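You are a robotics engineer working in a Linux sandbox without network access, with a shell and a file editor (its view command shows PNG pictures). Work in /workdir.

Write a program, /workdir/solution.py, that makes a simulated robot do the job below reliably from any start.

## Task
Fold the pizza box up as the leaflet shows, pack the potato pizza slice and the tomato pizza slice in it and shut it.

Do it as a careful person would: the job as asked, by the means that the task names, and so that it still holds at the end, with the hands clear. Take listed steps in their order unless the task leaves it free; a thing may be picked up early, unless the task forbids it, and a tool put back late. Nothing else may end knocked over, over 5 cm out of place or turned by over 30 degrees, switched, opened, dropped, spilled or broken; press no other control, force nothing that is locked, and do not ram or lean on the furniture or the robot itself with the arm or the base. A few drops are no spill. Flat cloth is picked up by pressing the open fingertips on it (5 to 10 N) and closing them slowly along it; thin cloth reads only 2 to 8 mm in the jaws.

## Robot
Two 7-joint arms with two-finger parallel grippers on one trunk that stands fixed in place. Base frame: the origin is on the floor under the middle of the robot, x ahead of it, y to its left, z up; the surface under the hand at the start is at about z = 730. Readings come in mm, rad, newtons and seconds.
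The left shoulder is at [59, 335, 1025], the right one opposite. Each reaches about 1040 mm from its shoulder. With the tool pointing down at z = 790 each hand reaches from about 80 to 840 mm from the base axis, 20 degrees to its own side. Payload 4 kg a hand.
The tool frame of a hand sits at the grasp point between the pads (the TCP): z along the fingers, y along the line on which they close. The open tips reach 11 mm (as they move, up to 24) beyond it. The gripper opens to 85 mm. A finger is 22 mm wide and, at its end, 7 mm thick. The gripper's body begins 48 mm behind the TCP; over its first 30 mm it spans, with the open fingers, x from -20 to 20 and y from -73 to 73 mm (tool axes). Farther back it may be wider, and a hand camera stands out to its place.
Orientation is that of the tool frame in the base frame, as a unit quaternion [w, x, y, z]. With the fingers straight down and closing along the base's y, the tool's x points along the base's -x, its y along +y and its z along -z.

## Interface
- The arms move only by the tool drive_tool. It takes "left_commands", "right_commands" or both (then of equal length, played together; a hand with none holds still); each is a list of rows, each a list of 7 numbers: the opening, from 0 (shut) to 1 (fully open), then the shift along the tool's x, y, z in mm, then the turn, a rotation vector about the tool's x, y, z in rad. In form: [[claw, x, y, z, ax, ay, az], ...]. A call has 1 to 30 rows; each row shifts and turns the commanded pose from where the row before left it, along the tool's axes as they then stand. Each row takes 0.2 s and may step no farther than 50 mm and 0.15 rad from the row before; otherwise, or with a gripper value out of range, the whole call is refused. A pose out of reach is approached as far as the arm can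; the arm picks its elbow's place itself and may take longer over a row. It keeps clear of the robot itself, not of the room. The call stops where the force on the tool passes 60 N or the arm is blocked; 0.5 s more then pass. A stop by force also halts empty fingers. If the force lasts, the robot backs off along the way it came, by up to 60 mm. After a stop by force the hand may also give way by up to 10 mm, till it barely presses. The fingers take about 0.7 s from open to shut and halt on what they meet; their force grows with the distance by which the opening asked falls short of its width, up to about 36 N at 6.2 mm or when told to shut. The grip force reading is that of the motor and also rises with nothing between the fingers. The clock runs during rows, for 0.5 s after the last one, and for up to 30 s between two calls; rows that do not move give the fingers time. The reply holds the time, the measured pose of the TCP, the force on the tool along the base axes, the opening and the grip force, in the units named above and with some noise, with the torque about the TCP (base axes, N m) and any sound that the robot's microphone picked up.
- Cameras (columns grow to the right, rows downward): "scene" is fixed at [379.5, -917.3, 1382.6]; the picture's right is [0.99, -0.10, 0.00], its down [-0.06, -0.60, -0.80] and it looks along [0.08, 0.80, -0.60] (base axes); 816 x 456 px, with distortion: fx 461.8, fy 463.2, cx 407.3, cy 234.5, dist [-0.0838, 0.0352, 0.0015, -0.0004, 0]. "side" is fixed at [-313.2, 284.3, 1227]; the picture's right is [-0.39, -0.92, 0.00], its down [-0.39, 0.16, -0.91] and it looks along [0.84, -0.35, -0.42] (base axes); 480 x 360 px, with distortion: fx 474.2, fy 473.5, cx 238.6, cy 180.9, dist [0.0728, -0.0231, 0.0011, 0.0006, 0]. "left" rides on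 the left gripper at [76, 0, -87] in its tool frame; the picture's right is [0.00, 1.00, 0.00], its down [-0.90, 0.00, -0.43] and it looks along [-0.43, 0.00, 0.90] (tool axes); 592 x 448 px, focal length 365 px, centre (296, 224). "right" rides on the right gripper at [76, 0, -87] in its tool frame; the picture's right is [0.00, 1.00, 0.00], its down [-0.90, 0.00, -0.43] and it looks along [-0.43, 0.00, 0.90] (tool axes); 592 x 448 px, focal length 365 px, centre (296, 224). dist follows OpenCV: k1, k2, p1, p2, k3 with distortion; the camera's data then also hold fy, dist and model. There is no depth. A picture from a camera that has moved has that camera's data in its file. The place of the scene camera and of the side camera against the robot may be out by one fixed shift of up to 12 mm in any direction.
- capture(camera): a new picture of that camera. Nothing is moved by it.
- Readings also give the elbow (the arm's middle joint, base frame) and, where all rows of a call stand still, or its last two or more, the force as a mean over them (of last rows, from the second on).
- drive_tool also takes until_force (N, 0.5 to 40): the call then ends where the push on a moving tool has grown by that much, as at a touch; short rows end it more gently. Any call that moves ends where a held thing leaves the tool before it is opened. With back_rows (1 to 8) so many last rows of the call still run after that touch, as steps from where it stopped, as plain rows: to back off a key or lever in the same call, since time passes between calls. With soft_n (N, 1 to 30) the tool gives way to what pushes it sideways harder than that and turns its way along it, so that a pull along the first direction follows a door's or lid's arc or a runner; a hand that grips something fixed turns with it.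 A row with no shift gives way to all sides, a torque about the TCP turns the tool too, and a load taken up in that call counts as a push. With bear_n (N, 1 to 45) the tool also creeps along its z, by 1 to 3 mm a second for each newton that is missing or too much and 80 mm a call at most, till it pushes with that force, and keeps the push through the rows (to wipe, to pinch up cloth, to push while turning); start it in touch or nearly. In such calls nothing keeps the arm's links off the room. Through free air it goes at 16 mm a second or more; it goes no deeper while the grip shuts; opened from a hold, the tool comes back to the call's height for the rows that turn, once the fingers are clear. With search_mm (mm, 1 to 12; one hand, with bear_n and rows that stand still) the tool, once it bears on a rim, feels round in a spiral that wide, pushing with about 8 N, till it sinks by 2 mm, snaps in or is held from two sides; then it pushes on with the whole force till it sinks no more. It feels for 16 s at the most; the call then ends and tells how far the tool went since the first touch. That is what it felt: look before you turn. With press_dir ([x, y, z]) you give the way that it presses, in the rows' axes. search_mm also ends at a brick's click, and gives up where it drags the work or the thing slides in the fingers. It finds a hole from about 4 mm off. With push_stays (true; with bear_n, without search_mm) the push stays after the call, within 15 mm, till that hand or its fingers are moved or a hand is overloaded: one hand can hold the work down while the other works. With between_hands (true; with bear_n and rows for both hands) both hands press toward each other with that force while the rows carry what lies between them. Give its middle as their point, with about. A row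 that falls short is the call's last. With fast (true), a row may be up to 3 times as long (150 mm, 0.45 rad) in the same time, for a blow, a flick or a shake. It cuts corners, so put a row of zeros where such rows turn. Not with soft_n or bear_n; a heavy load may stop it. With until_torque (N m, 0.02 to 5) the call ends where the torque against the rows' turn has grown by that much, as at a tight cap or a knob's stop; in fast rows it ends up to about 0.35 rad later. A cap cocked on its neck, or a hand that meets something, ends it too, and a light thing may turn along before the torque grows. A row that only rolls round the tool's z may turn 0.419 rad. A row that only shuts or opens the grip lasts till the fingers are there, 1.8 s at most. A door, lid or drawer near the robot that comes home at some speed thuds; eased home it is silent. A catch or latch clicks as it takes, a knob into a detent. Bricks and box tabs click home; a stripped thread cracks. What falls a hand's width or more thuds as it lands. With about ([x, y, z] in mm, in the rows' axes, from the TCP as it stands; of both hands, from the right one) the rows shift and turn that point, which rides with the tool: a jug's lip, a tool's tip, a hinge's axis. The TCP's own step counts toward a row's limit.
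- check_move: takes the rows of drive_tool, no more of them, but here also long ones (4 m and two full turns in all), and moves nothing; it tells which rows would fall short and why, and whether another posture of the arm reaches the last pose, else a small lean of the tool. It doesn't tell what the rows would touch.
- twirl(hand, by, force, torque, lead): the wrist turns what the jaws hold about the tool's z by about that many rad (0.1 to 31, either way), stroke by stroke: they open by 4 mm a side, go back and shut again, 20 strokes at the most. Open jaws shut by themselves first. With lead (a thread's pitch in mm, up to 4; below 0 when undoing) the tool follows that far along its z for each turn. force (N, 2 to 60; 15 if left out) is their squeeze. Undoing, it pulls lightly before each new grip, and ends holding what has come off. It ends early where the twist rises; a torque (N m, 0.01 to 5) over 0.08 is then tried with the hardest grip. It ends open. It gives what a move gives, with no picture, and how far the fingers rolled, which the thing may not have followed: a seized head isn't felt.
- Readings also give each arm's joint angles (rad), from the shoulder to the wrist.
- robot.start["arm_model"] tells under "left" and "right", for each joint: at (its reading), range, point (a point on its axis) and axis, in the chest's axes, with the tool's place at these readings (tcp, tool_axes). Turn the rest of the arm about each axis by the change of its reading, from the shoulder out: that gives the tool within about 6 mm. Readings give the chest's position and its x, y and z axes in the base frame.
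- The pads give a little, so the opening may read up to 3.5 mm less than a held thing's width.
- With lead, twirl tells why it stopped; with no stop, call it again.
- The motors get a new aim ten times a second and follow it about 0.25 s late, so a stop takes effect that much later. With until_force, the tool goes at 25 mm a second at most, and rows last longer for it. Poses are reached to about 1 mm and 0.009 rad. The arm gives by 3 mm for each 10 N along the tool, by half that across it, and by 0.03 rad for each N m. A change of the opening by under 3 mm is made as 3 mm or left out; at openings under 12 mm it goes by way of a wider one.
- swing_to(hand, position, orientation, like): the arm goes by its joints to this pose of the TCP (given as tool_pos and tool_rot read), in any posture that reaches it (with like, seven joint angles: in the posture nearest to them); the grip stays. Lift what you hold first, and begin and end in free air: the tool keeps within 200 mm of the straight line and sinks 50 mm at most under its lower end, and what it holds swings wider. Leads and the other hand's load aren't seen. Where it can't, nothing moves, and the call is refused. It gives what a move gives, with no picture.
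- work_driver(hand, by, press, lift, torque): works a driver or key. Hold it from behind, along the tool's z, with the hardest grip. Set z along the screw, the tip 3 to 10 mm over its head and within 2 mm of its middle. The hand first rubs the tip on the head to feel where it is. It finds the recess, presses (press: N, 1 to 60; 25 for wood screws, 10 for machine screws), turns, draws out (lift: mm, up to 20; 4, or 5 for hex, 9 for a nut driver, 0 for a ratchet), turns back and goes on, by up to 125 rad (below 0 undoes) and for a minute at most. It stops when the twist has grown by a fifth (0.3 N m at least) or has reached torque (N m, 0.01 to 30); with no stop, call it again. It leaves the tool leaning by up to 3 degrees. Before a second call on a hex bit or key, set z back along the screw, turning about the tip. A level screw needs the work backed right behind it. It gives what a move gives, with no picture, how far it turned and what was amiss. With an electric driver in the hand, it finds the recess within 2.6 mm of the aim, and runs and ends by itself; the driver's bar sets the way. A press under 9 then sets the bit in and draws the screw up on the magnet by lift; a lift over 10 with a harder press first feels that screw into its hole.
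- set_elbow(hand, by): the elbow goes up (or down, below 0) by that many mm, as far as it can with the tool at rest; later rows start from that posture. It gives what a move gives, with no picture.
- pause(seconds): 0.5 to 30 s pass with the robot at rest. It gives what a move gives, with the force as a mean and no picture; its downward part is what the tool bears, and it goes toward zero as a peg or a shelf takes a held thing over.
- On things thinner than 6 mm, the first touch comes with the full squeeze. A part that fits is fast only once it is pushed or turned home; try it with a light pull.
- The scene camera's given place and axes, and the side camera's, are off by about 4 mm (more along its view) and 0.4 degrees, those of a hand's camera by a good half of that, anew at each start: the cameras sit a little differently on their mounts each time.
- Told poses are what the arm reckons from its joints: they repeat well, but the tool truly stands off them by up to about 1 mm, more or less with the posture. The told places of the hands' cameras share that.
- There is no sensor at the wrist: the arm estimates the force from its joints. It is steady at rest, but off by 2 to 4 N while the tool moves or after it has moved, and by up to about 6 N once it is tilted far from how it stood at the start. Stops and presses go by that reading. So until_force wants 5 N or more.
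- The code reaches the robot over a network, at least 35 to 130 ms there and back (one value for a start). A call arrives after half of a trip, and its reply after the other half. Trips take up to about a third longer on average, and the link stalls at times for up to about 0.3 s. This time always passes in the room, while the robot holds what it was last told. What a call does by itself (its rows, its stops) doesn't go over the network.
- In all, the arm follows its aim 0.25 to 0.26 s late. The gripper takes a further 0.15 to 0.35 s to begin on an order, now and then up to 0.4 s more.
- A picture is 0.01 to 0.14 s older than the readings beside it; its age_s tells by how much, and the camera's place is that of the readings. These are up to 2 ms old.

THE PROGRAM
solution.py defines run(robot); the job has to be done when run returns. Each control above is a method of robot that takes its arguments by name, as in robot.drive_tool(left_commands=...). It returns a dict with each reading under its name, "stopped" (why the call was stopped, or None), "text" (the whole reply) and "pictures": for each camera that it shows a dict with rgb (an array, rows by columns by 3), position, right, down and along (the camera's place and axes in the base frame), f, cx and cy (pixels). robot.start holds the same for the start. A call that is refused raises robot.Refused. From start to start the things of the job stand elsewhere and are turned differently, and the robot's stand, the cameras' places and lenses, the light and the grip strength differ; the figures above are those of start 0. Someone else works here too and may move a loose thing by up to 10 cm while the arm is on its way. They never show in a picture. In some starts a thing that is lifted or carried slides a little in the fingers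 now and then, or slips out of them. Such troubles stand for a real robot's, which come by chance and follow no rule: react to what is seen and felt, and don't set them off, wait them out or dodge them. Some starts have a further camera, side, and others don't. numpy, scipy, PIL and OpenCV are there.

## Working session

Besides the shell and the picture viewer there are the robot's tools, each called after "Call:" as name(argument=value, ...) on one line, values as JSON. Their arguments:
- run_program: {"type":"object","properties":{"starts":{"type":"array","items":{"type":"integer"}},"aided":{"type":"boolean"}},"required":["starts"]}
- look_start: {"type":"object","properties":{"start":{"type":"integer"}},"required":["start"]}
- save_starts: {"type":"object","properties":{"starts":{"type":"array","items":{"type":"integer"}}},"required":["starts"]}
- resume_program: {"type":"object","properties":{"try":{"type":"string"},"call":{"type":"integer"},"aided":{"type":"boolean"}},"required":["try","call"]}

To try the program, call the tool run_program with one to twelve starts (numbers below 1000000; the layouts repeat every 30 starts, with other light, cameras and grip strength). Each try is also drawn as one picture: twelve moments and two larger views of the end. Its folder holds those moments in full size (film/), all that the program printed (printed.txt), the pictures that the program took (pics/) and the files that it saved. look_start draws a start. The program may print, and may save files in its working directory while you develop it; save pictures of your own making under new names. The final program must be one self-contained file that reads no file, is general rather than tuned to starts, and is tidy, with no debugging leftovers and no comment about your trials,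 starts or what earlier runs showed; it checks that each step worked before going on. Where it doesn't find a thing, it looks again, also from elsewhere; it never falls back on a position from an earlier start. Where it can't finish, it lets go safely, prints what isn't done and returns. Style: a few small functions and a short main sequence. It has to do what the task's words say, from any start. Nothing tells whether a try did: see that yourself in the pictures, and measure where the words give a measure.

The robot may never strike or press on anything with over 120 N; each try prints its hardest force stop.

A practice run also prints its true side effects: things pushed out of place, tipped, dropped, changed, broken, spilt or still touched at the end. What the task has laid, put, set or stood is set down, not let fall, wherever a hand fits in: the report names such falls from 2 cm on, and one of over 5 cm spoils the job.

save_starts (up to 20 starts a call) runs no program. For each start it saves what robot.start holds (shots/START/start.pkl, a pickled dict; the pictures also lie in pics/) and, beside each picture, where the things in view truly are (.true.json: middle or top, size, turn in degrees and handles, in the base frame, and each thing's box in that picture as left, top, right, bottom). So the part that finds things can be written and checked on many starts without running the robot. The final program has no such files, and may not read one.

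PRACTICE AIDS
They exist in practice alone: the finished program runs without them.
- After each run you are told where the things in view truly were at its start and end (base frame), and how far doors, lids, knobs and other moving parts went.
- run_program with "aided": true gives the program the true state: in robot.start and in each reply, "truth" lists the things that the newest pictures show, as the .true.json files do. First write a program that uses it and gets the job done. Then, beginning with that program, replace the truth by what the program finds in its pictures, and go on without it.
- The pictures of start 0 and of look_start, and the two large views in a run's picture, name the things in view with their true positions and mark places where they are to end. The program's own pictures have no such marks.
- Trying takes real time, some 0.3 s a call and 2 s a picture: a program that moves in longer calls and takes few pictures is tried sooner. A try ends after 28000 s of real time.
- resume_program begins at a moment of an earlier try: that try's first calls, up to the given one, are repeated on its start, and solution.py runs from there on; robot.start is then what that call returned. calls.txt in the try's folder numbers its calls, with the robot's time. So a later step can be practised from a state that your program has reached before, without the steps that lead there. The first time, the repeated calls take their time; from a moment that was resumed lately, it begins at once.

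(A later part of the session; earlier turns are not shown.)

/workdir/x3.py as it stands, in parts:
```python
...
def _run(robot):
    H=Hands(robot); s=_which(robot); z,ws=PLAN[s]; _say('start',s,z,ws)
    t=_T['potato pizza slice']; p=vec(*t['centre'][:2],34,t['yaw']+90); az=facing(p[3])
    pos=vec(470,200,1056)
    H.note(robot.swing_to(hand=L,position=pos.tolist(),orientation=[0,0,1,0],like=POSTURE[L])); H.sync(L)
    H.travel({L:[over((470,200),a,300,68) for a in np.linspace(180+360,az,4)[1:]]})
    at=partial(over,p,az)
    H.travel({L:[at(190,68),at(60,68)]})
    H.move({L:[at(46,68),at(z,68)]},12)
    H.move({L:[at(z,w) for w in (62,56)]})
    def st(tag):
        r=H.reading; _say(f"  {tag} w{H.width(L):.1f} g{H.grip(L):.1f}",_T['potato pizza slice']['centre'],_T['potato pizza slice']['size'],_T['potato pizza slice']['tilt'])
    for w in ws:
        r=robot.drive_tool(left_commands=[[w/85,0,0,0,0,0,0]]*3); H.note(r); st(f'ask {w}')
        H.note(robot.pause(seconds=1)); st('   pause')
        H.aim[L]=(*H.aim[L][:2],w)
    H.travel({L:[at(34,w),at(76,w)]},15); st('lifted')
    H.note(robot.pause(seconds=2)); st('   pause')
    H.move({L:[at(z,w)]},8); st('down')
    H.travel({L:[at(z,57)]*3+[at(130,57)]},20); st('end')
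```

Call:
run_program(starts=[11,2,1,13,20,3,5,9], aided=true)

```text
start 11: the program ran to its end; ended at 52 s after 31 calls; force stops 0; side effects: none; picture: runs/053_start11/film.png
truly, at the start (base frame, mm): pizza box middle [505.0, 9.0, 731.0], turned 139.0 degrees; potato pizza slice middle [655.0, 275.0, 754.0], turned 163.0 degrees; pizza box inside top [504.0, 8.0, 733.0], turned 139.0 degrees; tomato pizza slice middle [570.0, 303.0, 754.0], turned 158.0 degrees; pizza box right back ear middle [345.0, -5.0, 731.0], turned to 0.0 degrees (shut 90.0, open 0.0); pizza box back wall middle [428.0, -79.0, 731.0], turned to -0.0 degrees (shut 90.0, open 0.0); pizza box right lid wing middle [276.0, -99.0, 731.0], turned to 0.0 degrees (shut 90.0, open 0.0); pizza box lid middle [355.0, -163.0, 731.0], turned to 0.0 degrees (shut 90.0, open 0.0); pizza box right side middle [421.0, 83.0, 731.0], turned to 0.0 degrees (shut 90.0, open 0.0); pizza box left back ear middle [513.0, -152.0, 731.0], turned to 0.0 degrees (shut 90.0, open 0.0); pizza box left lid wing middle [430.0, -232.0, 731.0], turned to 0.0 degrees (shut 90.0, open 0.0); small serving board middle [613.0, 289.0, 736.0], turned 161.0 degrees; pizza box left side middle [589.0, -64.0, 731.0], turned to -0.0 degrees (shut 90.0, open 0.0); pizza box lid flap middle [285.0, -244.0, 731.0], turned to 0.0 degrees (shut 90.0, open 0.0); pizza box right front ear middle [498.0, 171.0, 731.0], turned to -0.0 degrees (shut 90.0, open 0.0); pizza box front wall middle [582.0, 97.0, 731.0], turned to -0.0 degrees (shut 90.0, open 0.0)
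truly, at the end (base frame, mm): pizza box middle [505.0, 9.0, 731.0], turned 139.0 degrees; potato pizza slice middle [655.0, 275.0, 754.0], turned 163.0 degrees; pizza box inside top [504.0, 8.0, 733.0], turned 139.0 degrees; tomato pizza slice middle [570.0, 303.0, 754.0], turned 158.0 degrees; pizza box right front ear middle [498.0, 171.0, 731.0], turned to -0.0 degrees (shut 90.0, open 0.0); pizza box right back ear middle [345.0, -5.0, 731.0], turned to 0.0 degrees (shut 90.0, open 0.0); pizza box back wall middle [428.0, -79.0, 731.0], turned to -0.0 degrees (shut 90.0, open 0.0); pizza box right side middle [421.0, 83.0, 731.0], turned to 0.0 degrees (shut 90.0, open 0.0); pizza box right lid wing middle [276.0, -99.0, 731.0], turned to 0.0 degrees (shut 90.0, open 0.0); pizza box front wall middle [582.0, 97.0, 731.0], turned to -0.0 degrees (shut 90.0, open 0.0); pizza box wall top middle [600.0, 119.0, 731.0], turned to -0.0 degrees (shut 90.0, open 0.0); small serving board middle [613.0, 289.0, 736.0], turned 161.0 degrees; pizza box lid middle [355.0, -163.0, 731.0], turned to 0.0 degrees (shut 90.0, open 0.0); pizza box inner wall middle [619.0, 140.0, 731.0], turned to 0.0 degrees (shut 90.0, open 0.0); pizza box left back ear middle [513.0, -152.0, 731.0], turned to 0.0 degrees (shut 90.0, open 0.0); pizza box left lid wing middle [430.0, -232.0, 731.0], turned to 0.0 degrees (shut 90.0, open 0.0)
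truly, parts that move: pizza box right back ear turns from 90 (shut) to 0 (open) degrees: 0 at the start, 0 to 0 on the way, 0 at the end; pizza box back wall turns from 90 (shut) to 0 (open) degrees: -0 at the start, -0 to -0 on the way, -0 at the end; pizza box right lid wing turns from 90 (shut) to 0 (open) degrees: 0 at the start, 0 to 0 on the way, 0 at the end; pizza box lid turns from 90 (shut) to 0 (open) degrees: 0 at the start, 0 to 0 on the way, 0 at the end; pizza box right side turns from 90 (shut) to 0 (open) degrees: 0 at the start, 0 to 0 on the way, 0 at the end; pizza box left back ear turns from 90 (shut) to 0 (open) degrees: 0 at the start, 0 to 0 on the way, 0 at the end; pizza box left lid wing turns from 90 (shut) to 0 (open) degrees: 0 at the start, 0 to 0 on the way, 0 at the end; pizza box left side turns from 90 (shut) to 0 (open) degrees: -0 at the start, -0 to -0 on the way, -0 at the end

start 2: the program ran to its end; ended at 35 s after 32 calls; force stops 0; side effects: none; picture: runs/053_start2/film.png
truly, at the start (base frame, mm): pizza box middle [411.0, -180.0, 731.0], turned -156.0 degrees; potato pizza slice middle [416.0, 159.0, 754.0], turned 61.0 degrees; pizza box inside top [412.0, -181.0, 733.0], turned -156.0 degrees; tomato pizza slice middle [462.0, 236.0, 754.0], turned 56.0 degrees; pizza box left side middle [513.0, -134.0, 731.0], turned to 0.0 degrees (shut 90.0, open 0.0); pizza box left back ear middle [561.0, -240.0, 731.0], turned to 0.0 degrees (shut 90.0, open 0.0); pizza box back wall middle [459.0, -286.0, 731.0], turned to -0.0 degrees (shut 90.0, open 0.0); pizza box leaflet middle [758.0, -177.0, 863.0], turned -75.0 degrees; pizza box left front ear middle [464.0, -27.0, 731.0], turned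 to -0.0 degrees (shut 90.0, open 0.0); pizza box left lid wing middle [599.0, -349.0, 731.0], turned to 0.0 degrees (shut 90.0, open 0.0); pizza box front wall middle [363.0, -73.0, 731.0], turned to -0.0 degrees (shut 90.0, open 0.0); small serving board middle [439.0, 198.0, 736.0], turned 59.0 degrees; pizza box lid middle [505.0, -388.0, 731.0], turned to 0.0 degrees (shut 90.0, open 0.0); pizza box right side middle [309.0, -226.0, 731.0], turned to 0.0 degrees (shut 90.0, open 0.0); pizza box right back ear middle [357.0, -332.0, 731.0], turned to 0.0 degrees (shut 90.0, open 0.0); pizza box wall top middle [351.0, -48.0, 731.0], turned to -0.0 degrees (shut 90.0, open 0.0)
truly, at the end (base frame, mm): pizza box middle [411.0, -180.0, 731.0], turned -156.0 degrees; potato pizza slice middle [416.0, 159.0, 754.0], turned 61.0 degrees; pizza box inside top [412.0, -181.0, 733.0], turned -156.0 degrees; tomato pizza slice middle [462.0, 236.0, 754.0], turned 56.0 degrees; pizza box left side middle [513.0, -134.0, 731.0], turned to 0.0 degrees (shut 90.0, open 0.0); pizza box left back ear middle [561.0, -240.0, 731.0], turned to 0.0 degrees (shut 90.0, open 0.0); small serving board middle [439.0, 198.0, 736.0], turned 59.0 degrees; pizza box back wall middle [459.0, -286.0, 731.0], turned to -0.0 degrees (shut 90.0, open 0.0); pizza box leaflet middle [758.0, -177.0, 863.0], turned -75.0 degrees; pizza box left front ear middle [464.0, -27.0, 731.0], turned to -0.0 degrees (shut 90.0, open 0.0); pizza box left lid wing middle [599.0, -349.0, 731.0], turned to 0.0 degrees (shut 90.0, open 0.0); pizza box front wall middle [363.0, -73.0, 731.0], turned to -0.0 degrees (shut 90.0, open 0.0); pizza box lid middle [505.0, -388.0, 731.0], turned to 0.0 degrees (shut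 90.0, open 0.0); pizza box right side middle [309.0, -226.0, 731.0], turned to 0.0 degrees (shut 90.0, open 0.0); pizza box right back ear middle [357.0, -332.0, 731.0], turned to 0.0 degrees (shut 90.0, open 0.0); pizza box wall top middle [351.0, -48.0, 731.0], turned to -0.0 degrees (shut 90.0, open 0.0)
truly, parts that move: pizza box left side turns from 90 (shut) to 0 (open) degrees: 0 at the start, 0 to 0 on the way, 0 at the end; pizza box left back ear turns from 90 (shut) to 0 (open) degrees: 0 at the start, 0 to 0 on the way, 0 at the end; pizza box back wall turns from 90 (shut) to 0 (open) degrees: -0 at the start, -0 to -0 on the way, -0 at the end; pizza box left front ear turns from 90 (shut) to 0 (open) degrees: -0 at the start, -0 to -0 on the way, -0 at the end; pizza box left lid wing turns from 90 (shut) to 0 (open) degrees: 0 at the start, 0 to 0 on the way, 0 at the end; pizza box front wall turns from 90 (shut) to 0 (open) degrees: -0 at the start, -0 to -0 on the way, -0 at the end; pizza box lid turns from 90 (shut) to 0 (open) degrees: 0 at the start, 0 to 0 on the way, 0 at the end; pizza box right side turns from 90 (shut) to 0 (open) degrees: 0 at the start, 0 to 0 on the way, 0 at the end

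start 1: the program ran to its end; ended at 38 s after 34 calls; force stops 0; side effects: none; picture: runs/053_start1/film.png
truly, at the start (base frame, mm): pizza box middle [366.0, -233.0, 731.0], turned 175.0 degrees; potato pizza slice middle [443.0, 205.0, 754.0], turned -77.0 degrees; pizza box inside top [366.0, -235.0, 733.0], turned 175.0 degrees; tomato pizza slice middle [461.0, 117.0, 754.0], turned -82.0 degrees; pizza box left back ear middle [468.0, -358.0, 731.0], turned to 0.0 degrees (shut 90.0, open 0.0); pizza box left side middle [478.0, -243.0, 731.0], turned to 0.0 degrees (shut 90.0, open 0.0); small serving board middle [452.0, 161.0, 736.0], turned -79.0 degrees; pizza box back wall middle [357.0, -350.0, 731.0], turned to -0.0 degrees (shut 90.0, open 0.0); pizza box left lid wing middle [449.0, -473.0, 731.0], turned to 0.0 degrees (shut 90.0, open 0.0); pizza box leaflet middle [732.0, -266.0, 863.0], turned -82.0 degrees; pizza box lid middle [348.0, -461.0, 731.0], turned to 0.0 degrees (shut 90.0, open 0.0); pizza box inner wall middle [381.0, -61.0, 731.0], turned to 0.0 degrees (shut 90.0, open 0.0); pizza box left front ear middle [487.0, -125.0, 731.0], turned to -0.0 degrees (shut 90.0, open 0.0); pizza box wall top middle [378.0, -89.0, 731.0], turned to -0.0 degrees (shut 90.0, open 0.0); pizza box right back ear middle [246.0, -340.0, 731.0], turned to 0.0 degrees (shut 90.0, open 0.0); pizza box front wall middle [376.0, -117.0, 731.0], turned to -0.0 degrees (shut 90.0, open 0.0)
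truly, at the end (base frame, mm): pizza box middle [366.0, -233.0, 731.0], turned 175.0 degrees; potato pizza slice middle [443.0, 205.0, 754.0], turned -77.0 degrees; pizza box inside top [366.0, -235.0, 733.0], turned 175.0 degrees; tomato pizza slice middle [461.0, 117.0, 754.0], turned -82.0 degrees; small serving board middle [452.0, 161.0, 736.0], turned -79.0 degrees; pizza box left back ear middle [468.0, -358.0, 731.0], turned to 0.0 degrees (shut 90.0, open 0.0); pizza box left side middle [478.0, -243.0, 731.0], turned to 0.0 degrees (shut 90.0, open 0.0); pizza box back wall middle [357.0, -350.0, 731.0], turned to -0.0 degrees (shut 90.0, open 0.0); pizza box left lid wing middle [449.0, -473.0, 731.0], turned to 0.0 degrees (shut 90.0, open 0.0); pizza box leaflet middle [732.0, -266.0, 863.0], turned -82.0 degrees; pizza box lid middle [348.0, -461.0, 731.0], turned to 0.0 degrees (shut 90.0, open 0.0); pizza box left front ear middle [487.0, -125.0, 731.0], turned to -0.0 degrees (shut 90.0, open 0.0); pizza box right back ear middle [246.0, -340.0, 731.0], turned to 0.0 degrees (shut 90.0, open 0.0); pizza box front wall middle [376.0, -117.0, 731.0], turned to -0.0 degrees (shut 90.0, open 0.0); pizza box inner wall middle [381.0, -61.0, 731.0], turned to 0.0 degrees (shut 90.0, open 0.0); pizza box right side middle [255.0, -224.0, 731.0], turned to 0.0 degrees (shut 90.0, open 0.0)
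truly, parts that move: pizza box left back ear turns from 90 (shut) to 0 (open) degrees: 0 at the start, 0 to 0 on the way, 0 at the end; pizza box left side turns from 90 (shut) to 0 (open) degrees: 0 at the start, 0 to 0 on the way, 0 at the end; pizza box back wall turns from 90 (shut) to 0 (open) degrees: -0 at the start, -0 to -0 on the way, -0 at the end; pizza box left lid wing turns from 90 (shut) to 0 (open) degrees: 0 at the start, 0 to 0 on the way, 0 at the end; pizza box lid turns from 90 (shut) to 0 (open) degrees: 0 at the start, 0 to 0 on the way, 0 at the end; pizza box inner wall turns from 90 (shut) to 0 (open) degrees: 0 at the start, 0 to 0 on the way, 0 at the end; pizza box left front ear turns from 90 (shut) to 0 (open) degrees: -0 at the start, -0 to -0 on the way, -0 at the end; pizza box wall top turns from 90 (shut) to 0 (open) degrees: -0 at the start, -0 to -0 on the way, -0 at the end

start 13: the program ran to its end; ended at 43 s after 35 calls; force stops 0; side effects: none; picture: runs/053_start13/film.png
truly, at the start (base frame, mm): pizza box middle [381.0, -224.0, 731.0], turned 169.0 degrees; potato pizza slice middle [368.0, 209.0, 754.0], turned 169.0 degrees; pizza box inside top [381.0, -226.0, 733.0], turned 169.0 degrees; tomato pizza slice middle [280.0, 229.0, 754.0], turned 164.0 degrees; pizza box left side middle [491.0, -245.0, 731.0], turned to 0.0 degrees (shut 90.0, open 0.0); pizza box left back ear middle [469.0, -359.0, 731.0], turned to 0.0 degrees (shut 90.0, open 0.0); pizza box back wall middle [359.0, -339.0, 731.0], turned to -0.0 degrees (shut 90.0, open 0.0); pizza box left front ear middle [512.0, -129.0, 731.0], turned to -0.0 degrees (shut 90.0, open 0.0); pizza box front wall middle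 [403.0, -109.0, 731.0], turned to -0.0 degrees (shut 90.0, open 0.0); pizza box leaflet middle [726.0, -170.0, 863.0], turned -96.0 degrees; pizza box wall top middle [408.0, -81.0, 731.0], turned to -0.0 degrees (shut 90.0, open 0.0); pizza box left lid wing middle [438.0, -470.0, 731.0], turned to 0.0 degrees (shut 90.0, open 0.0); small serving board middle [324.0, 219.0, 736.0], turned 167.0 degrees; pizza box right side middle [271.0, -203.0, 731.0], turned to 0.0 degrees (shut 90.0, open 0.0); pizza box lid middle [339.0, -448.0, 731.0], turned to 0.0 degrees (shut 90.0, open 0.0); pizza box inner wall middle [413.0, -54.0, 731.0], turned to 0.0 degrees (shut 90.0, open 0.0)
truly, at the end (base frame, mm): pizza box middle [381.0, -224.0, 731.0], turned 169.0 degrees; potato pizza slice middle [368.0, 209.0, 754.0], turned 169.0 degrees; pizza box inside top [381.0, -226.0, 733.0], turned 169.0 degrees; tomato pizza slice middle [280.0, 229.0, 754.0], turned 164.0 degrees; small serving board middle [324.0, 219.0, 736.0], turned 167.0 degrees; pizza box left side middle [491.0, -245.0, 731.0], turned to 0.0 degrees (shut 90.0, open 0.0); pizza box left back ear middle [469.0, -359.0, 731.0], turned to 0.0 degrees (shut 90.0, open 0.0); pizza box inner wall middle [413.0, -54.0, 731.0], turned to 0.0 degrees (shut 90.0, open 0.0); pizza box back wall middle [359.0, -339.0, 731.0], turned to -0.0 degrees (shut 90.0, open 0.0); pizza box left front ear middle [512.0, -129.0, 731.0], turned to -0.0 degrees (shut 90.0, open 0.0); pizza box wall top middle [408.0, -81.0, 731.0], turned to -0.0 degrees (shut 90.0, open 0.0); pizza box front wall middle [403.0, -109.0, 731.0], turned to -0.0 degrees (shut 90.0, open 0.0); pizza box leaflet middle [726.0, -170.0, 863.0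], turned -96.0 degrees; pizza box right front ear middle [293.0, -88.0, 731.0], turned to -0.0 degrees (shut 90.0, open 0.0); pizza box left lid wing middle [438.0, -470.0, 731.0], turned to 0.0 degrees (shut 90.0, open 0.0); pizza box right side middle [271.0, -203.0, 731.0], turned to 0.0 degrees (shut 90.0, open 0.0)
truly, parts that move: pizza box left side turns from 90 (shut) to 0 (open) degrees: 0 at the start, 0 to 0 on the way, 0 at the end; pizza box left back ear turns from 90 (shut) to 0 (open) degrees: 0 at the start, 0 to 0 on the way, 0 at the end; pizza box back wall turns from 90 (shut) to 0 (open) degrees: -0 at the start, -0 to -0 on the way, -0 at the end; pizza box left front ear turns from 90 (shut) to 0 (open) degrees: -0 at the start, -0 to -0 on the way, -0 at the end; pizza box front wall turns from 90 (shut) to 0 (open) degrees: -0 at the start, -0 to -0 on the way, -0 at the end; pizza box wall top turns from 90 (shut) to 0 (open) degrees: -0 at the start, -0 to -0 on the way, -0 at the end; pizza box left lid wing turns from 90 (shut) to 0 (open) degrees: 0 at the start, 0 to 0 on the way, 0 at the end; pizza box right side turns from 90 (shut) to 0 (open) degrees: 0 at the start, 0 to 0 on the way, 0 at the end

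start 20: the program ran to its end; ended at 50 s after 32 calls; force stops 0; side effects: none; picture: runs/053_start20/film.png
truly, at the start (base frame, mm): pizza box middle [463.0, -88.0, 731.0], turned -167.0 degrees; potato pizza slice middle [658.0, 297.0, 754.0], turned -146.0 degrees; pizza box inside top [463.0, -90.0, 733.0], turned -167.0 degrees; tomato pizza slice middle [582.0, 248.0, 754.0], turned -151.0 degrees; small serving board middle [620.0, 272.0, 736.0], turned -148.0 degrees; pizza box right side middle [354.0, -113.0, 731.0], turned to 0.0 degrees (shut 90.0, open 0.0); pizza box back wall middle [489.0, -202.0, 731.0], turned to -0.0 degrees (shut 90.0, open 0.0); pizza box right back ear middle [380.0, -226.0, 731.0], turned to 0.0 degrees (shut 90.0, open 0.0); pizza box left side middle [572.0, -64.0, 731.0], turned to 0.0 degrees (shut 90.0, open 0.0); pizza box front wall middle [437.0, 26.0, 731.0], turned to -0.0 degrees (shut 90.0, open 0.0); pizza box inner wall middle [425.0, 80.0, 731.0], turned to 0.0 degrees (shut 90.0, open 0.0); pizza box left front ear middle [546.0, 51.0, 731.0], turned to -0.0 degrees (shut 90.0, open 0.0); pizza box left back ear middle [598.0, -177.0, 731.0], turned to 0.0 degrees (shut 90.0, open 0.0); pizza box right front ear middle [328.0, 2.0, 731.0], turned to -0.0 degrees (shut 90.0, open 0.0); pizza box wall top middle [431.0, 53.0, 731.0], turned to -0.0 degrees (shut 90.0, open 0.0); pizza box lid middle [514.0, -311.0, 731.0], turned to 0.0 degrees (shut 90.0, open 0.0)
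truly, at the end (base frame, mm): pizza box middle [463.0, -88.0, 731.0], turned -167.0 degrees; potato pizza slice middle [658.0, 297.0, 754.0], turned -146.0 degrees; pizza box inside top [463.0, -90.0, 733.0], turned -167.0 degrees; tomato pizza slice middle [582.0, 248.0, 754.0], turned -151.0 degrees; pizza box inner wall middle [425.0, 80.0, 731.0], turned to 0.0 degrees (shut 90.0, open 0.0); pizza box wall top middle [431.0, 53.0, 731.0], turned to -0.0 degrees (shut 90.0, open 0.0); pizza box right side middle [354.0, -113.0, 731.0], turned to 0.0 degrees (shut 90.0, open 0.0); pizza box back wall middle [489.0, -202.0, 731.0], turned to -0.0 degrees (shut 90.0, open 0.0); small serving board middle [620.0, 272.0, 736.0], turned -148.0 degrees; pizza box left front ear middle [546.0, 51.0, 731.0], turned to -0.0 degrees (shut 90.0, open 0.0); pizza box front wall middle [437.0, 26.0, 731.0], turned to -0.0 degrees (shut 90.0, open 0.0); pizza box right back ear middle [380.0, -226.0, 731.0], turned to 0.0 degrees (shut 90.0, open 0.0); pizza box left side middle [572.0, -64.0, 731.0], turned to 0.0 degrees (shut 90.0, open 0.0); pizza box left back ear middle [598.0, -177.0, 731.0], turned to 0.0 degrees (shut 90.0, open 0.0); pizza box right front ear middle [328.0, 2.0, 731.0], turned to -0.0 degrees (shut 90.0, open 0.0); pizza box lid middle [514.0, -311.0, 731.0], turned to 0.0 degrees (shut 90.0, open 0.0)
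truly, parts that move: pizza box right side turns from 90 (shut) to 0 (open) degrees: 0 at the start, 0 to 0 on the way, 0 at the end; pizza box back wall turns from 90 (shut) to 0 (open) degrees: -0 at the start, -0 to -0 on the way, -0 at the end; pizza box right back ear turns from 90 (shut) to 0 (open) degrees: 0 at the start, 0 to 0 on the way, 0 at the end; pizza box left side turns from 90 (shut) to 0 (open) degrees: 0 at the start, 0 to 0 on the way, 0 at the end; pizza box front wall turns from 90 (shut) to 0 (open) degrees: -0 at the start, -0 to -0 on the way, -0 at the end; pizza box inner wall turns from 90 (shut) to 0 (open) degrees: 0 at the start, 0 to 0 on the way, 0 at the end; pizza box left front ear turns from 90 (shut) to 0 (open) degrees: -0 at the start, -0 to -0 on the way, -0 at the end; pizza box left back ear turns from 90 (shut) to 0 (open) degrees: 0 at the start, 0 to 0 on the way, 0 at the end

start 3: the program ran to its end; ended at 32 s after 28 calls; force stops 0; side effects: none; picture: runs/053_start3/film.png
truly, at the start (base frame, mm): pizza box middle [418.0, -243.0, 731.0], turned -167.0 degrees; potato pizza slice middle [481.0, 109.0, 754.0], turned 98.0 degrees; pizza box inside top [419.0, -244.0, 733.0], turned -167.0 degrees; tomato pizza slice middle [471.0, 198.0, 754.0], turned 93.0 degrees; pizza box left side middle [527.0, -218.0, 731.0], turned to 0.0 degrees (shut 90.0, open 0.0); pizza box left back ear middle [553.0, -331.0, 731.0], turned to 0.0 degrees (shut 90.0, open 0.0); pizza box back wall middle [444.0, -356.0, 731.0], turned to -0.0 degrees (shut 90.0, open 0.0); pizza box left front ear middle [501.0, -103.0, 731.0], turned to -0.0 degrees (shut 90.0, open 0.0); pizza box front wall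 middle [393.0, -129.0, 731.0], turned to -0.0 degrees (shut 90.0, open 0.0); pizza box right side middle [310.0, -267.0, 731.0], turned to 0.0 degrees (shut 90.0, open 0.0); pizza box wall top middle [387.0, -101.0, 731.0], turned to -0.0 degrees (shut 90.0, open 0.0); small serving board middle [476.0, 154.0, 736.0], turned 96.0 degrees; pizza box right back ear middle [335.0, -380.0, 731.0], turned to 0.0 degrees (shut 90.0, open 0.0); pizza box inner wall middle [380.0, -74.0, 731.0], turned to 0.0 degrees (shut 90.0, open 0.0); pizza box left lid wing middle [568.0, -446.0, 731.0], turned to 0.0 degrees (shut 90.0, open 0.0); pizza box lid middle [469.0, -465.0, 731.0], turned to 0.0 degrees (shut 90.0, open 0.0)
truly, at the end (base frame, mm): pizza box middle [418.0, -243.0, 731.0], turned -167.0 degrees; potato pizza slice middle [481.0, 109.0, 754.0], turned 98.0 degrees; pizza box inside top [419.0, -244.0, 733.0], turned -167.0 degrees; tomato pizza slice middle [471.0, 198.0, 754.0], turned 93.0 degrees; pizza box left side middle [527.0, -218.0, 731.0], turned to 0.0 degrees (shut 90.0, open 0.0); pizza box left back ear middle [553.0, -331.0, 731.0], turned to 0.0 degrees (shut 90.0, open 0.0); pizza box back wall middle [444.0, -356.0, 731.0], turned to -0.0 degrees (shut 90.0, open 0.0); small serving board middle [476.0, 154.0, 736.0], turned 96.0 degrees; pizza box left front ear middle [501.0, -103.0, 731.0], turned to -0.0 degrees (shut 90.0, open 0.0); pizza box front wall middle [393.0, -129.0, 731.0], turned to -0.0 degrees (shut 90.0, open 0.0); pizza box right side middle [310.0, -267.0, 731.0], turned to 0.0 degrees (shut 90.0, open 0.0); pizza box wall top middle [387.0, -101.0, 731.0], turned to -0.0 degrees (shut 90.0, open 0.0); pizza box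 right back ear middle [335.0, -380.0, 731.0], turned to 0.0 degrees (shut 90.0, open 0.0); pizza box inner wall middle [380.0, -74.0, 731.0], turned to 0.0 degrees (shut 90.0, open 0.0); pizza box left lid wing middle [568.0, -446.0, 731.0], turned to 0.0 degrees (shut 90.0, open 0.0); pizza box lid middle [469.0, -465.0, 731.0], turned to 0.0 degrees (shut 90.0, open 0.0)
truly, parts that move: pizza box left side turns from 90 (shut) to 0 (open) degrees: 0 at the start, 0 to 0 on the way, 0 at the end; pizza box left back ear turns from 90 (shut) to 0 (open) degrees: 0 at the start, 0 to 0 on the way, 0 at the end; pizza box back wall turns from 90 (shut) to 0 (open) degrees: -0 at the start, -0 to -0 on the way, -0 at the end; pizza box left front ear turns from 90 (shut) to 0 (open) degrees: -0 at the start, -0 to -0 on the way, -0 at the end; pizza box front wall turns from 90 (shut) to 0 (open) degrees: -0 at the start, -0 to -0 on the way, -0 at the end; pizza box right side turns from 90 (shut) to 0 (open) degrees: 0 at the start, 0 to 0 on the way, 0 at the end; pizza box wall top turns from 90 (shut) to 0 (open) degrees: -0 at the start, -0 to -0 on the way, -0 at the end; pizza box right back ear turns from 90 (shut) to 0 (open) degrees: 0 at the start, 0 to 0 on the way, 0 at the end

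start 5: the program ran to its end; ended at 31 s after 28 calls; force stops 0; side effects: none; picture: runs/053_start5/film.png
truly, at the start (base frame, mm): pizza box middle [438.0, -254.0, 731.0], turned 144.0 degrees; potato pizza slice middle [558.0, 90.0, 754.0], turned -56.0 degrees; pizza box inside top [437.0, -255.0, 733.0], turned 144.0 degrees; tomato pizza slice middle [606.0, 14.0, 754.0], turned -61.0 degrees; pizza box left side middle [529.0, -319.0, 731.0], turned to -0.0 degrees (shut 90.0, open 0.0); pizza box left back ear middle [461.0, -413.0, 731.0], turned to 0.0 degrees (shut 90.0, open 0.0); pizza box back wall middle [370.0, -349.0, 731.0], turned to -0.0 degrees (shut 90.0, open 0.0); pizza box left front ear middle [597.0, -223.0, 731.0], turned to -0.0 degrees (shut 90.0, open 0.0); small serving board middle [582.0, 52.0, 736.0], turned -58.0 degrees; pizza box front wall middle [506.0, -159.0, 731.0], turned to -0.0 degrees (shut 90.0, open 0.0); pizza box right front ear middle [415.0, -94.0, 731.0], turned to -0.0 degrees (shut 90.0, open 0.0); pizza box wall top middle [522.0, -136.0, 731.0], turned to -0.0 degrees (shut 90.0, open 0.0); pizza box left lid wing middle [386.0, -502.0, 731.0], turned to 0.0 degrees (shut 90.0, open 0.0); pizza box right side middle [347.0, -189.0, 731.0], turned to 0.0 degrees (shut 90.0, open 0.0); pizza box inner wall middle [538.0, -113.0, 731.0], turned to 0.0 degrees (shut 90.0, open 0.0); pizza box lid middle [305.0, -440.0, 731.0], turned to 0.0 degrees (shut 90.0, open 0.0)
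truly, at the end (base frame, mm): pizza box middle [438.0, -254.0, 731.0], turned 144.0 degrees; potato pizza slice middle [558.0, 90.0, 754.0], turned -56.0 degrees; pizza box inside top [437.0, -255.0, 733.0], turned 144.0 degrees; tomato pizza slice middle [606.0, 14.0, 754.0], turned -61.0 degrees; pizza box left side middle [529.0, -319.0, 731.0], turned to -0.0 degrees (shut 90.0, open 0.0); pizza box left back ear middle [461.0, -413.0, 731.0], turned to 0.0 degrees (shut 90.0, open 0.0); pizza box back wall middle [370.0, -349.0, 731.0], turned to -0.0 degrees (shut 90.0, open 0.0); pizza box left front ear middle [597.0, -223.0, 731.0], turned to -0.0 degrees (shut 90.0, open 0.0); pizza box front wall middle [506.0, -159.0, 731.0], turned to -0.0 degrees (shut 90.0, open 0.0); pizza box wall top middle [522.0, -136.0, 731.0], turned to -0.0 degrees (shut 90.0, open 0.0); pizza box left lid wing middle [386.0, -502.0, 731.0], turned to 0.0 degrees (shut 90.0, open 0.0); pizza box right side middle [347.0, -189.0, 731.0], turned to 0.0 degrees (shut 90.0, open 0.0); small serving board middle [582.0, 52.0, 736.0], turned -58.0 degrees; pizza box lid middle [305.0, -440.0, 731.0], turned to 0.0 degrees (shut 90.0, open 0.0); pizza box right back ear middle [279.0, -284.0, 731.0], turned to 0.0 degrees (shut 90.0, open 0.0); pizza box inner wall middle [538.0, -113.0, 731.0], turned to 0.0 degrees (shut 90.0, open 0.0)
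truly, parts that move: pizza box left side turns from 90 (shut) to 0 (open) degrees: -0 at the start, -0 to -0 on the way, -0 at the end; pizza box left back ear turns from 90 (shut) to 0 (open) degrees: 0 at the start, 0 to 0 on the way, 0 at the end; pizza box back wall turns from 90 (shut) to 0 (open) degrees: -0 at the start, -0 to -0 on the way, -0 at the end; pizza box left front ear turns from 90 (shut) to 0 (open) degrees: -0 at the start, -0 to -0 on the way, -0 at the end; pizza box front wall turns from 90 (shut) to 0 (open) degrees: -0 at the start, -0 to -0 on the way, -0 at the end; pizza box right front ear turns from 90 (shut) to 0 (open) degrees: -0 at the start, -0 to -0 on the way, -0 at the end; pizza box wall top turns from 90 (shut) to 0 (open) degrees: -0 at the start, -0 to -0 on the way, -0 at the end; pizza box left lid wing turns from 90 (shut) to 0 (open) degrees: 0 at the start, 0 to 0 on the way, 0 at the end

start 9: the program ran to its end; ended at 28 s after 26 calls; force stops 0; side effects: none; picture: runs/053_start9/film.png
truly, at the start (base frame, mm): pizza box middle [538.0, -248.0, 731.0], turned 144.0 degrees; potato pizza slice middle [588.0, 201.0, 754.0], turned -124.0 degrees; pizza box inside top [537.0, -249.0, 733.0], turned 144.0 degrees; tomato pizza slice middle [535.0, 128.0, 754.0], turned -129.0 degrees; small serving board middle [562.0, 164.0, 736.0], turned -126.0 degrees; pizza box back wall middle [470.0, -342.0, 731.0], turned to -0.0 degrees (shut 90.0, open 0.0); pizza box right side middle [448.0, -182.0, 731.0], turned to 0.0 degrees (shut 90.0, open 0.0); pizza box right back ear middle [380.0, -276.0, 731.0], turned to 0.0 degrees (shut 90.0, open 0.0); pizza box right front ear middle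 [517.0, -87.0, 731.0], turned to -0.0 degrees (shut 90.0, open 0.0); pizza box left side middle [629.0, -313.0, 731.0], turned to -0.0 degrees (shut 90.0, open 0.0); pizza box left back ear middle [560.0, -407.0, 731.0], turned to 0.0 degrees (shut 90.0, open 0.0); pizza box front wall middle [607.0, -153.0, 731.0], turned to -0.0 degrees (shut 90.0, open 0.0); pizza box lid middle [404.0, -432.0, 731.0], turned to -0.0 degrees (shut 90.0, open 0.0); pizza box right lid wing middle [320.0, -375.0, 731.0], turned to 0.0 degrees (shut 90.0, open 0.0); pizza box wall top middle [624.0, -130.0, 731.0], turned to -0.0 degrees (shut 90.0, open 0.0); pizza box inner wall middle [640.0, -108.0, 731.0], turned to -0.0 degrees (shut 90.0, open 0.0)
truly, at the end (base frame, mm): pizza box middle [538.0, -248.0, 731.0], turned 144.0 degrees; potato pizza slice middle [588.0, 201.0, 754.0], turned -124.0 degrees; pizza box inside top [537.0, -249.0, 733.0], turned 144.0 degrees; tomato pizza slice middle [535.0, 128.0, 754.0], turned -129.0 degrees; small serving board middle [562.0, 164.0, 736.0], turned -126.0 degrees; pizza box back wall middle [470.0, -342.0, 731.0], turned to -0.0 degrees (shut 90.0, open 0.0); pizza box right side middle [448.0, -182.0, 731.0], turned to 0.0 degrees (shut 90.0, open 0.0); pizza box right back ear middle [380.0, -276.0, 731.0], turned to 0.0 degrees (shut 90.0, open 0.0); pizza box left side middle [629.0, -313.0, 731.0], turned to -0.0 degrees (shut 90.0, open 0.0); pizza box left back ear middle [560.0, -407.0, 731.0], turned to 0.0 degrees (shut 90.0, open 0.0); pizza box front wall middle [607.0, -153.0, 731.0], turned to -0.0 degrees (shut 90.0, open 0.0); pizza box right front ear middle [517.0, -87.0, 731.0], turned to -0.0 degrees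 (shut 90.0, open 0.0); pizza box lid middle [404.0, -432.0, 731.0], turned to -0.0 degrees (shut 90.0, open 0.0); pizza box right lid wing middle [320.0, -375.0, 731.0], turned to 0.0 degrees (shut 90.0, open 0.0); pizza box wall top middle [624.0, -130.0, 731.0], turned to -0.0 degrees (shut 90.0, open 0.0); pizza box inner wall middle [640.0, -108.0, 731.0], turned to -0.0 degrees (shut 90.0, open 0.0)
truly, parts that move: pizza box back wall turns from 90 (shut) to 0 (open) degrees: -0 at the start, -0 to -0 on the way, -0 at the end; pizza box right side turns from 90 (shut) to 0 (open) degrees: 0 at the start, 0 to 0 on the way, 0 at the end; pizza box right back ear turns from 90 (shut) to 0 (open) degrees: 0 at the start, 0 to 0 on the way, 0 at the end; pizza box right front ear turns from 90 (shut) to 0 (open) degrees: -0 at the start, -0 to -0 on the way, -0 at the end; pizza box left side turns from 90 (shut) to 0 (open) degrees: -0 at the start, -0 to -0 on the way, -0 at the end; pizza box left back ear turns from 90 (shut) to 0 (open) degrees: 0 at the start, 0 to 0 on the way, 0 at the end; pizza box front wall turns from 90 (shut) to 0 (open) degrees: -0 at the start, -0 to -0 on the way, -0 at the end; pizza box lid turns from 90 (shut) to 0 (open) degrees: -0 at the start, -0 to -0 on the way, -0 at the end
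```

```bash
cd /workdir && for d in runs/053_*; do echo "## $d $(grep '^start' $d/log.txt)"; grep -E '^  (ask|  |lifted|down|end)|left the' $d/log.txt | sed -E 's/\[[0-9.]+, [0-9.]+, ([0-9.]+)\] \[.*\]/z\1/; s/   ! stopped in row ([0-9]+).*/!\1/; s/ +/ /g; s/z754.0 0//' | tr '\n' ' '; echo; done
```

```text
## runs/053_start1 start 1 21 [52, 48.5, 45.3, 42.1, 38.9]
 ask 52 w52.5 g0.0   pause w52.5 g0.1   ask 48.5 w48.3 g0.1   pause w48.3 g0.1   ask 45.3 w45.3 g0.2   pause w45.3 g0.1   ask 42.1 w42.3 g0.1   pause w42.3 g0.0   ask 38.9 w39.3 g0.0   pause w39.3 g0.0   lifted w39.3 g0.0   pause w39.3 g0.0   down w39.3 g0.1   end w57.3 g0.1  
## runs/053_start11 start 11 15 [52, 48.5, 45.3, 42.1]
 ask 52 w52.5 g0.0   pause w52.5 g0.1   ask 48.5 w48.3 g0.0   pause w48.3 g0.1   ask 45.3 w45.1 g0.0   pause w45.1 g0.0   ask 42.1 w42.0 g0.0   pause w42.0 g0.1   lifted w42.0 g0.0   pause w42.0 g0.1   down w42.0 g0.1   end w57.1 g0.0  
## runs/053_start13 start 13 21 [52, 48.5, 45.3, 42.1, 38.9, 35.7]
 ask 52 w52.4 g0.0   pause w52.4 g0.1   ask 48.5 w48.4 g0.2   pause w48.4 g0.2   ask 45.3 w45.2 g0.1   pause w45.2 g0.0   ask 42.1 w41.9 g0.1   pause w41.9 g0.1   ask 38.9 w39.2 g0.0   pause w39.2 g0.0   ask 35.7 w36.0 g0.0   pause w36.0 g0.1   lifted w36.0 g0.1   pause w36.0 g0.1   down w36.0 g0.1   end w57.2 g0.1  
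## runs/053_start2 start 2 21 [52, 48.5, 45.3, 42.1]
 ask 52 w52.4 g0.0   pause w52.4 g0.0   ask 48.5 w48.3 g0.1   pause w48.3 g0.1   ask 45.3 w45.1 g0.1   pause w45.1 g0.1   ask 42.1 w42.1 g0.0   pause w42.1 g0.0   lifted w42.1 g0.1   pause w42.1 g0.1   down w42.1 g0.2   end w57.2 g0.1  
## runs/053_start20 start 20 15 [52, 48.5, 45.3, 42.1]
 ask 52 w52.5 g0.1   pause w52.5 g0.0   ask 48.5 w48.5 g0.1   pause w48.5 g0.1   ask 45.3 w45.2 g0.0   pause w45.2 g0.0   ask 42.1 w42.5 g0.1   pause w42.5 g0.0   lifted w42.5 g0.0   pause w42.5 g0.1   down w42.5 g0.0   end w57.2 g0.1  
## runs/053_start3 start 3 15 [52, 48.5]
 ask 52 w52.4 g0.0   pause w52.4 g0.1   ask 48.5 w48.4 g0.0   pause w48.4 g0.1   lifted w48.4 g0.2   pause w48.4 g0.1   down w48.4 g0.1   end w57.2 g0.1  
## runs/053_start5 start 5 21 [52, 48.5]
 ask 52 w52.4 g0.0   pause w52.4 g0.0   ask 48.5 w48.4 g0.0   pause w48.4 g0.0   lifted w48.4 g0.1   pause w48.4 g0.1   down w48.4 g0.1   end w57.2 g0.1  
## runs/053_start9 start 9 15 [43]
 ask 43 w43.0 g0.0   pause w43.0 g0.0   lifted w43.0 g0.0   pause w43.0 g0.1   down w43.0 g0.0   end w57.0 g0.1  
```

```bash
cd /workdir && head -12 runs/053_start2/log.txt | cut -c1-200; head -12 runs/053_start9/log.txt | cut -c1-200;  cat runs/053_start2/calls.txt | head -12
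```

```text
start 2 21 [52, 48.5, 45.3, 42.1]
   ! left hand OOR: row 11 (row 11: joint 6, 7 at its end ; short by 2.0 mm and 0.14 rad)
   ! left hand OOR: row 1 (row 1: joint 6, 7 at its end ; short by 1.0 mm and 0.122 rad)
[6] _run:5 L(467,198,300) w68.3 J7 3.06 | 
   ! left hand OOR: row 1 (row 1: joint 6, 7 at its end ; short by 6.0 mm and 0.122 rad)
   ! left hand OOR: row 1 (row 1: joint 6, 7 at its end ; short by 13.0 mm and 0.122 rad)
[8] _run:7 L(465,197,298) w68.3 J7 3.06 | 
   ! left hand OOR: row 1 (row 1: joint 6, 7 at its end ; short by 10.0 mm and 0.087 rad)
   ! left hand OOR: row 1 (row 1: joint 6, 7 at its end ; short by 10.0 mm and 0.087 rad)
[10] _run:8 L(462,196,294) w68.3 J7 3.06 | 
   ! left hand OOR: row 1 (row 1: joint 6, 7 at its end ; short by 15.0 mm and 0.122 rad)
   ! left hand OOR: row 1 (row 1: joint 6, 7 at its end ; short by 15.0 mm and 0.122 rad)
start 9 15 [43]
   ! left hand OOR: row 11 (row 11: joint 6, 7 at its end ; short by 1.0 mm and 0.14 rad)
   ! left hand OOR: row 1 (row 1: joint 6, 7 at its end ; short by 1.0 mm and 0.122 rad)
[6] _run:5 L(466,198,299) w68.2 J7 3.06 | 
   ! left hand OOR: row 1 (row 1: joint 6, 7 at its end ; short by 9.0 mm and 0.122 rad)
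   ! left hand OOR: row 1 (row 1: joint 6, 7 at its end ; short by 14.0 mm and 0.122 rad)
[8] _run:7 L(466,196,297) w68.2 J7 3.06 | 
   ! left hand OOR: row 1 (row 1: joint 6, 7 at its end ; short by 11.0 mm and 0.087 rad)
   ! left hand OOR: row 1 (row 1: joint 6, 7 at its end ; short by 11.0 mm and 0.087 rad)
[11] _run:8 L(465,196,295) w68.2 J7 3.06 | 
   ! left hand OOR: row 1 (row 1: joint 6, 7 at its end ; short by 17.0 mm and 0.14 rad)
   ! left hand OOR: row 1 (row 1: joint 6, 7 at its end ; short by 17.0 mm and 0.14 rad)
1 1.1 s swing_to
2 4.1 s drive_tool
3 4.8 s drive_tool
4 5.6 s drive_tool
5 6.3 s drive_tool
6 7.1 s drive_tool
7 7.8 s drive_tool
8 8.6 s drive_tool
9 9.4 s drive_tool
10 10.1 s drive_tool
11 11.4 s drive_tool
12 12.6 s drive_tool
```

```bash
cd /workdir && sed -i 's/np.linspace(180+360,az,4)/np.linspace(180,az,5)/' x3.py && ./build x3.py
```

```text
1225 core.py
```

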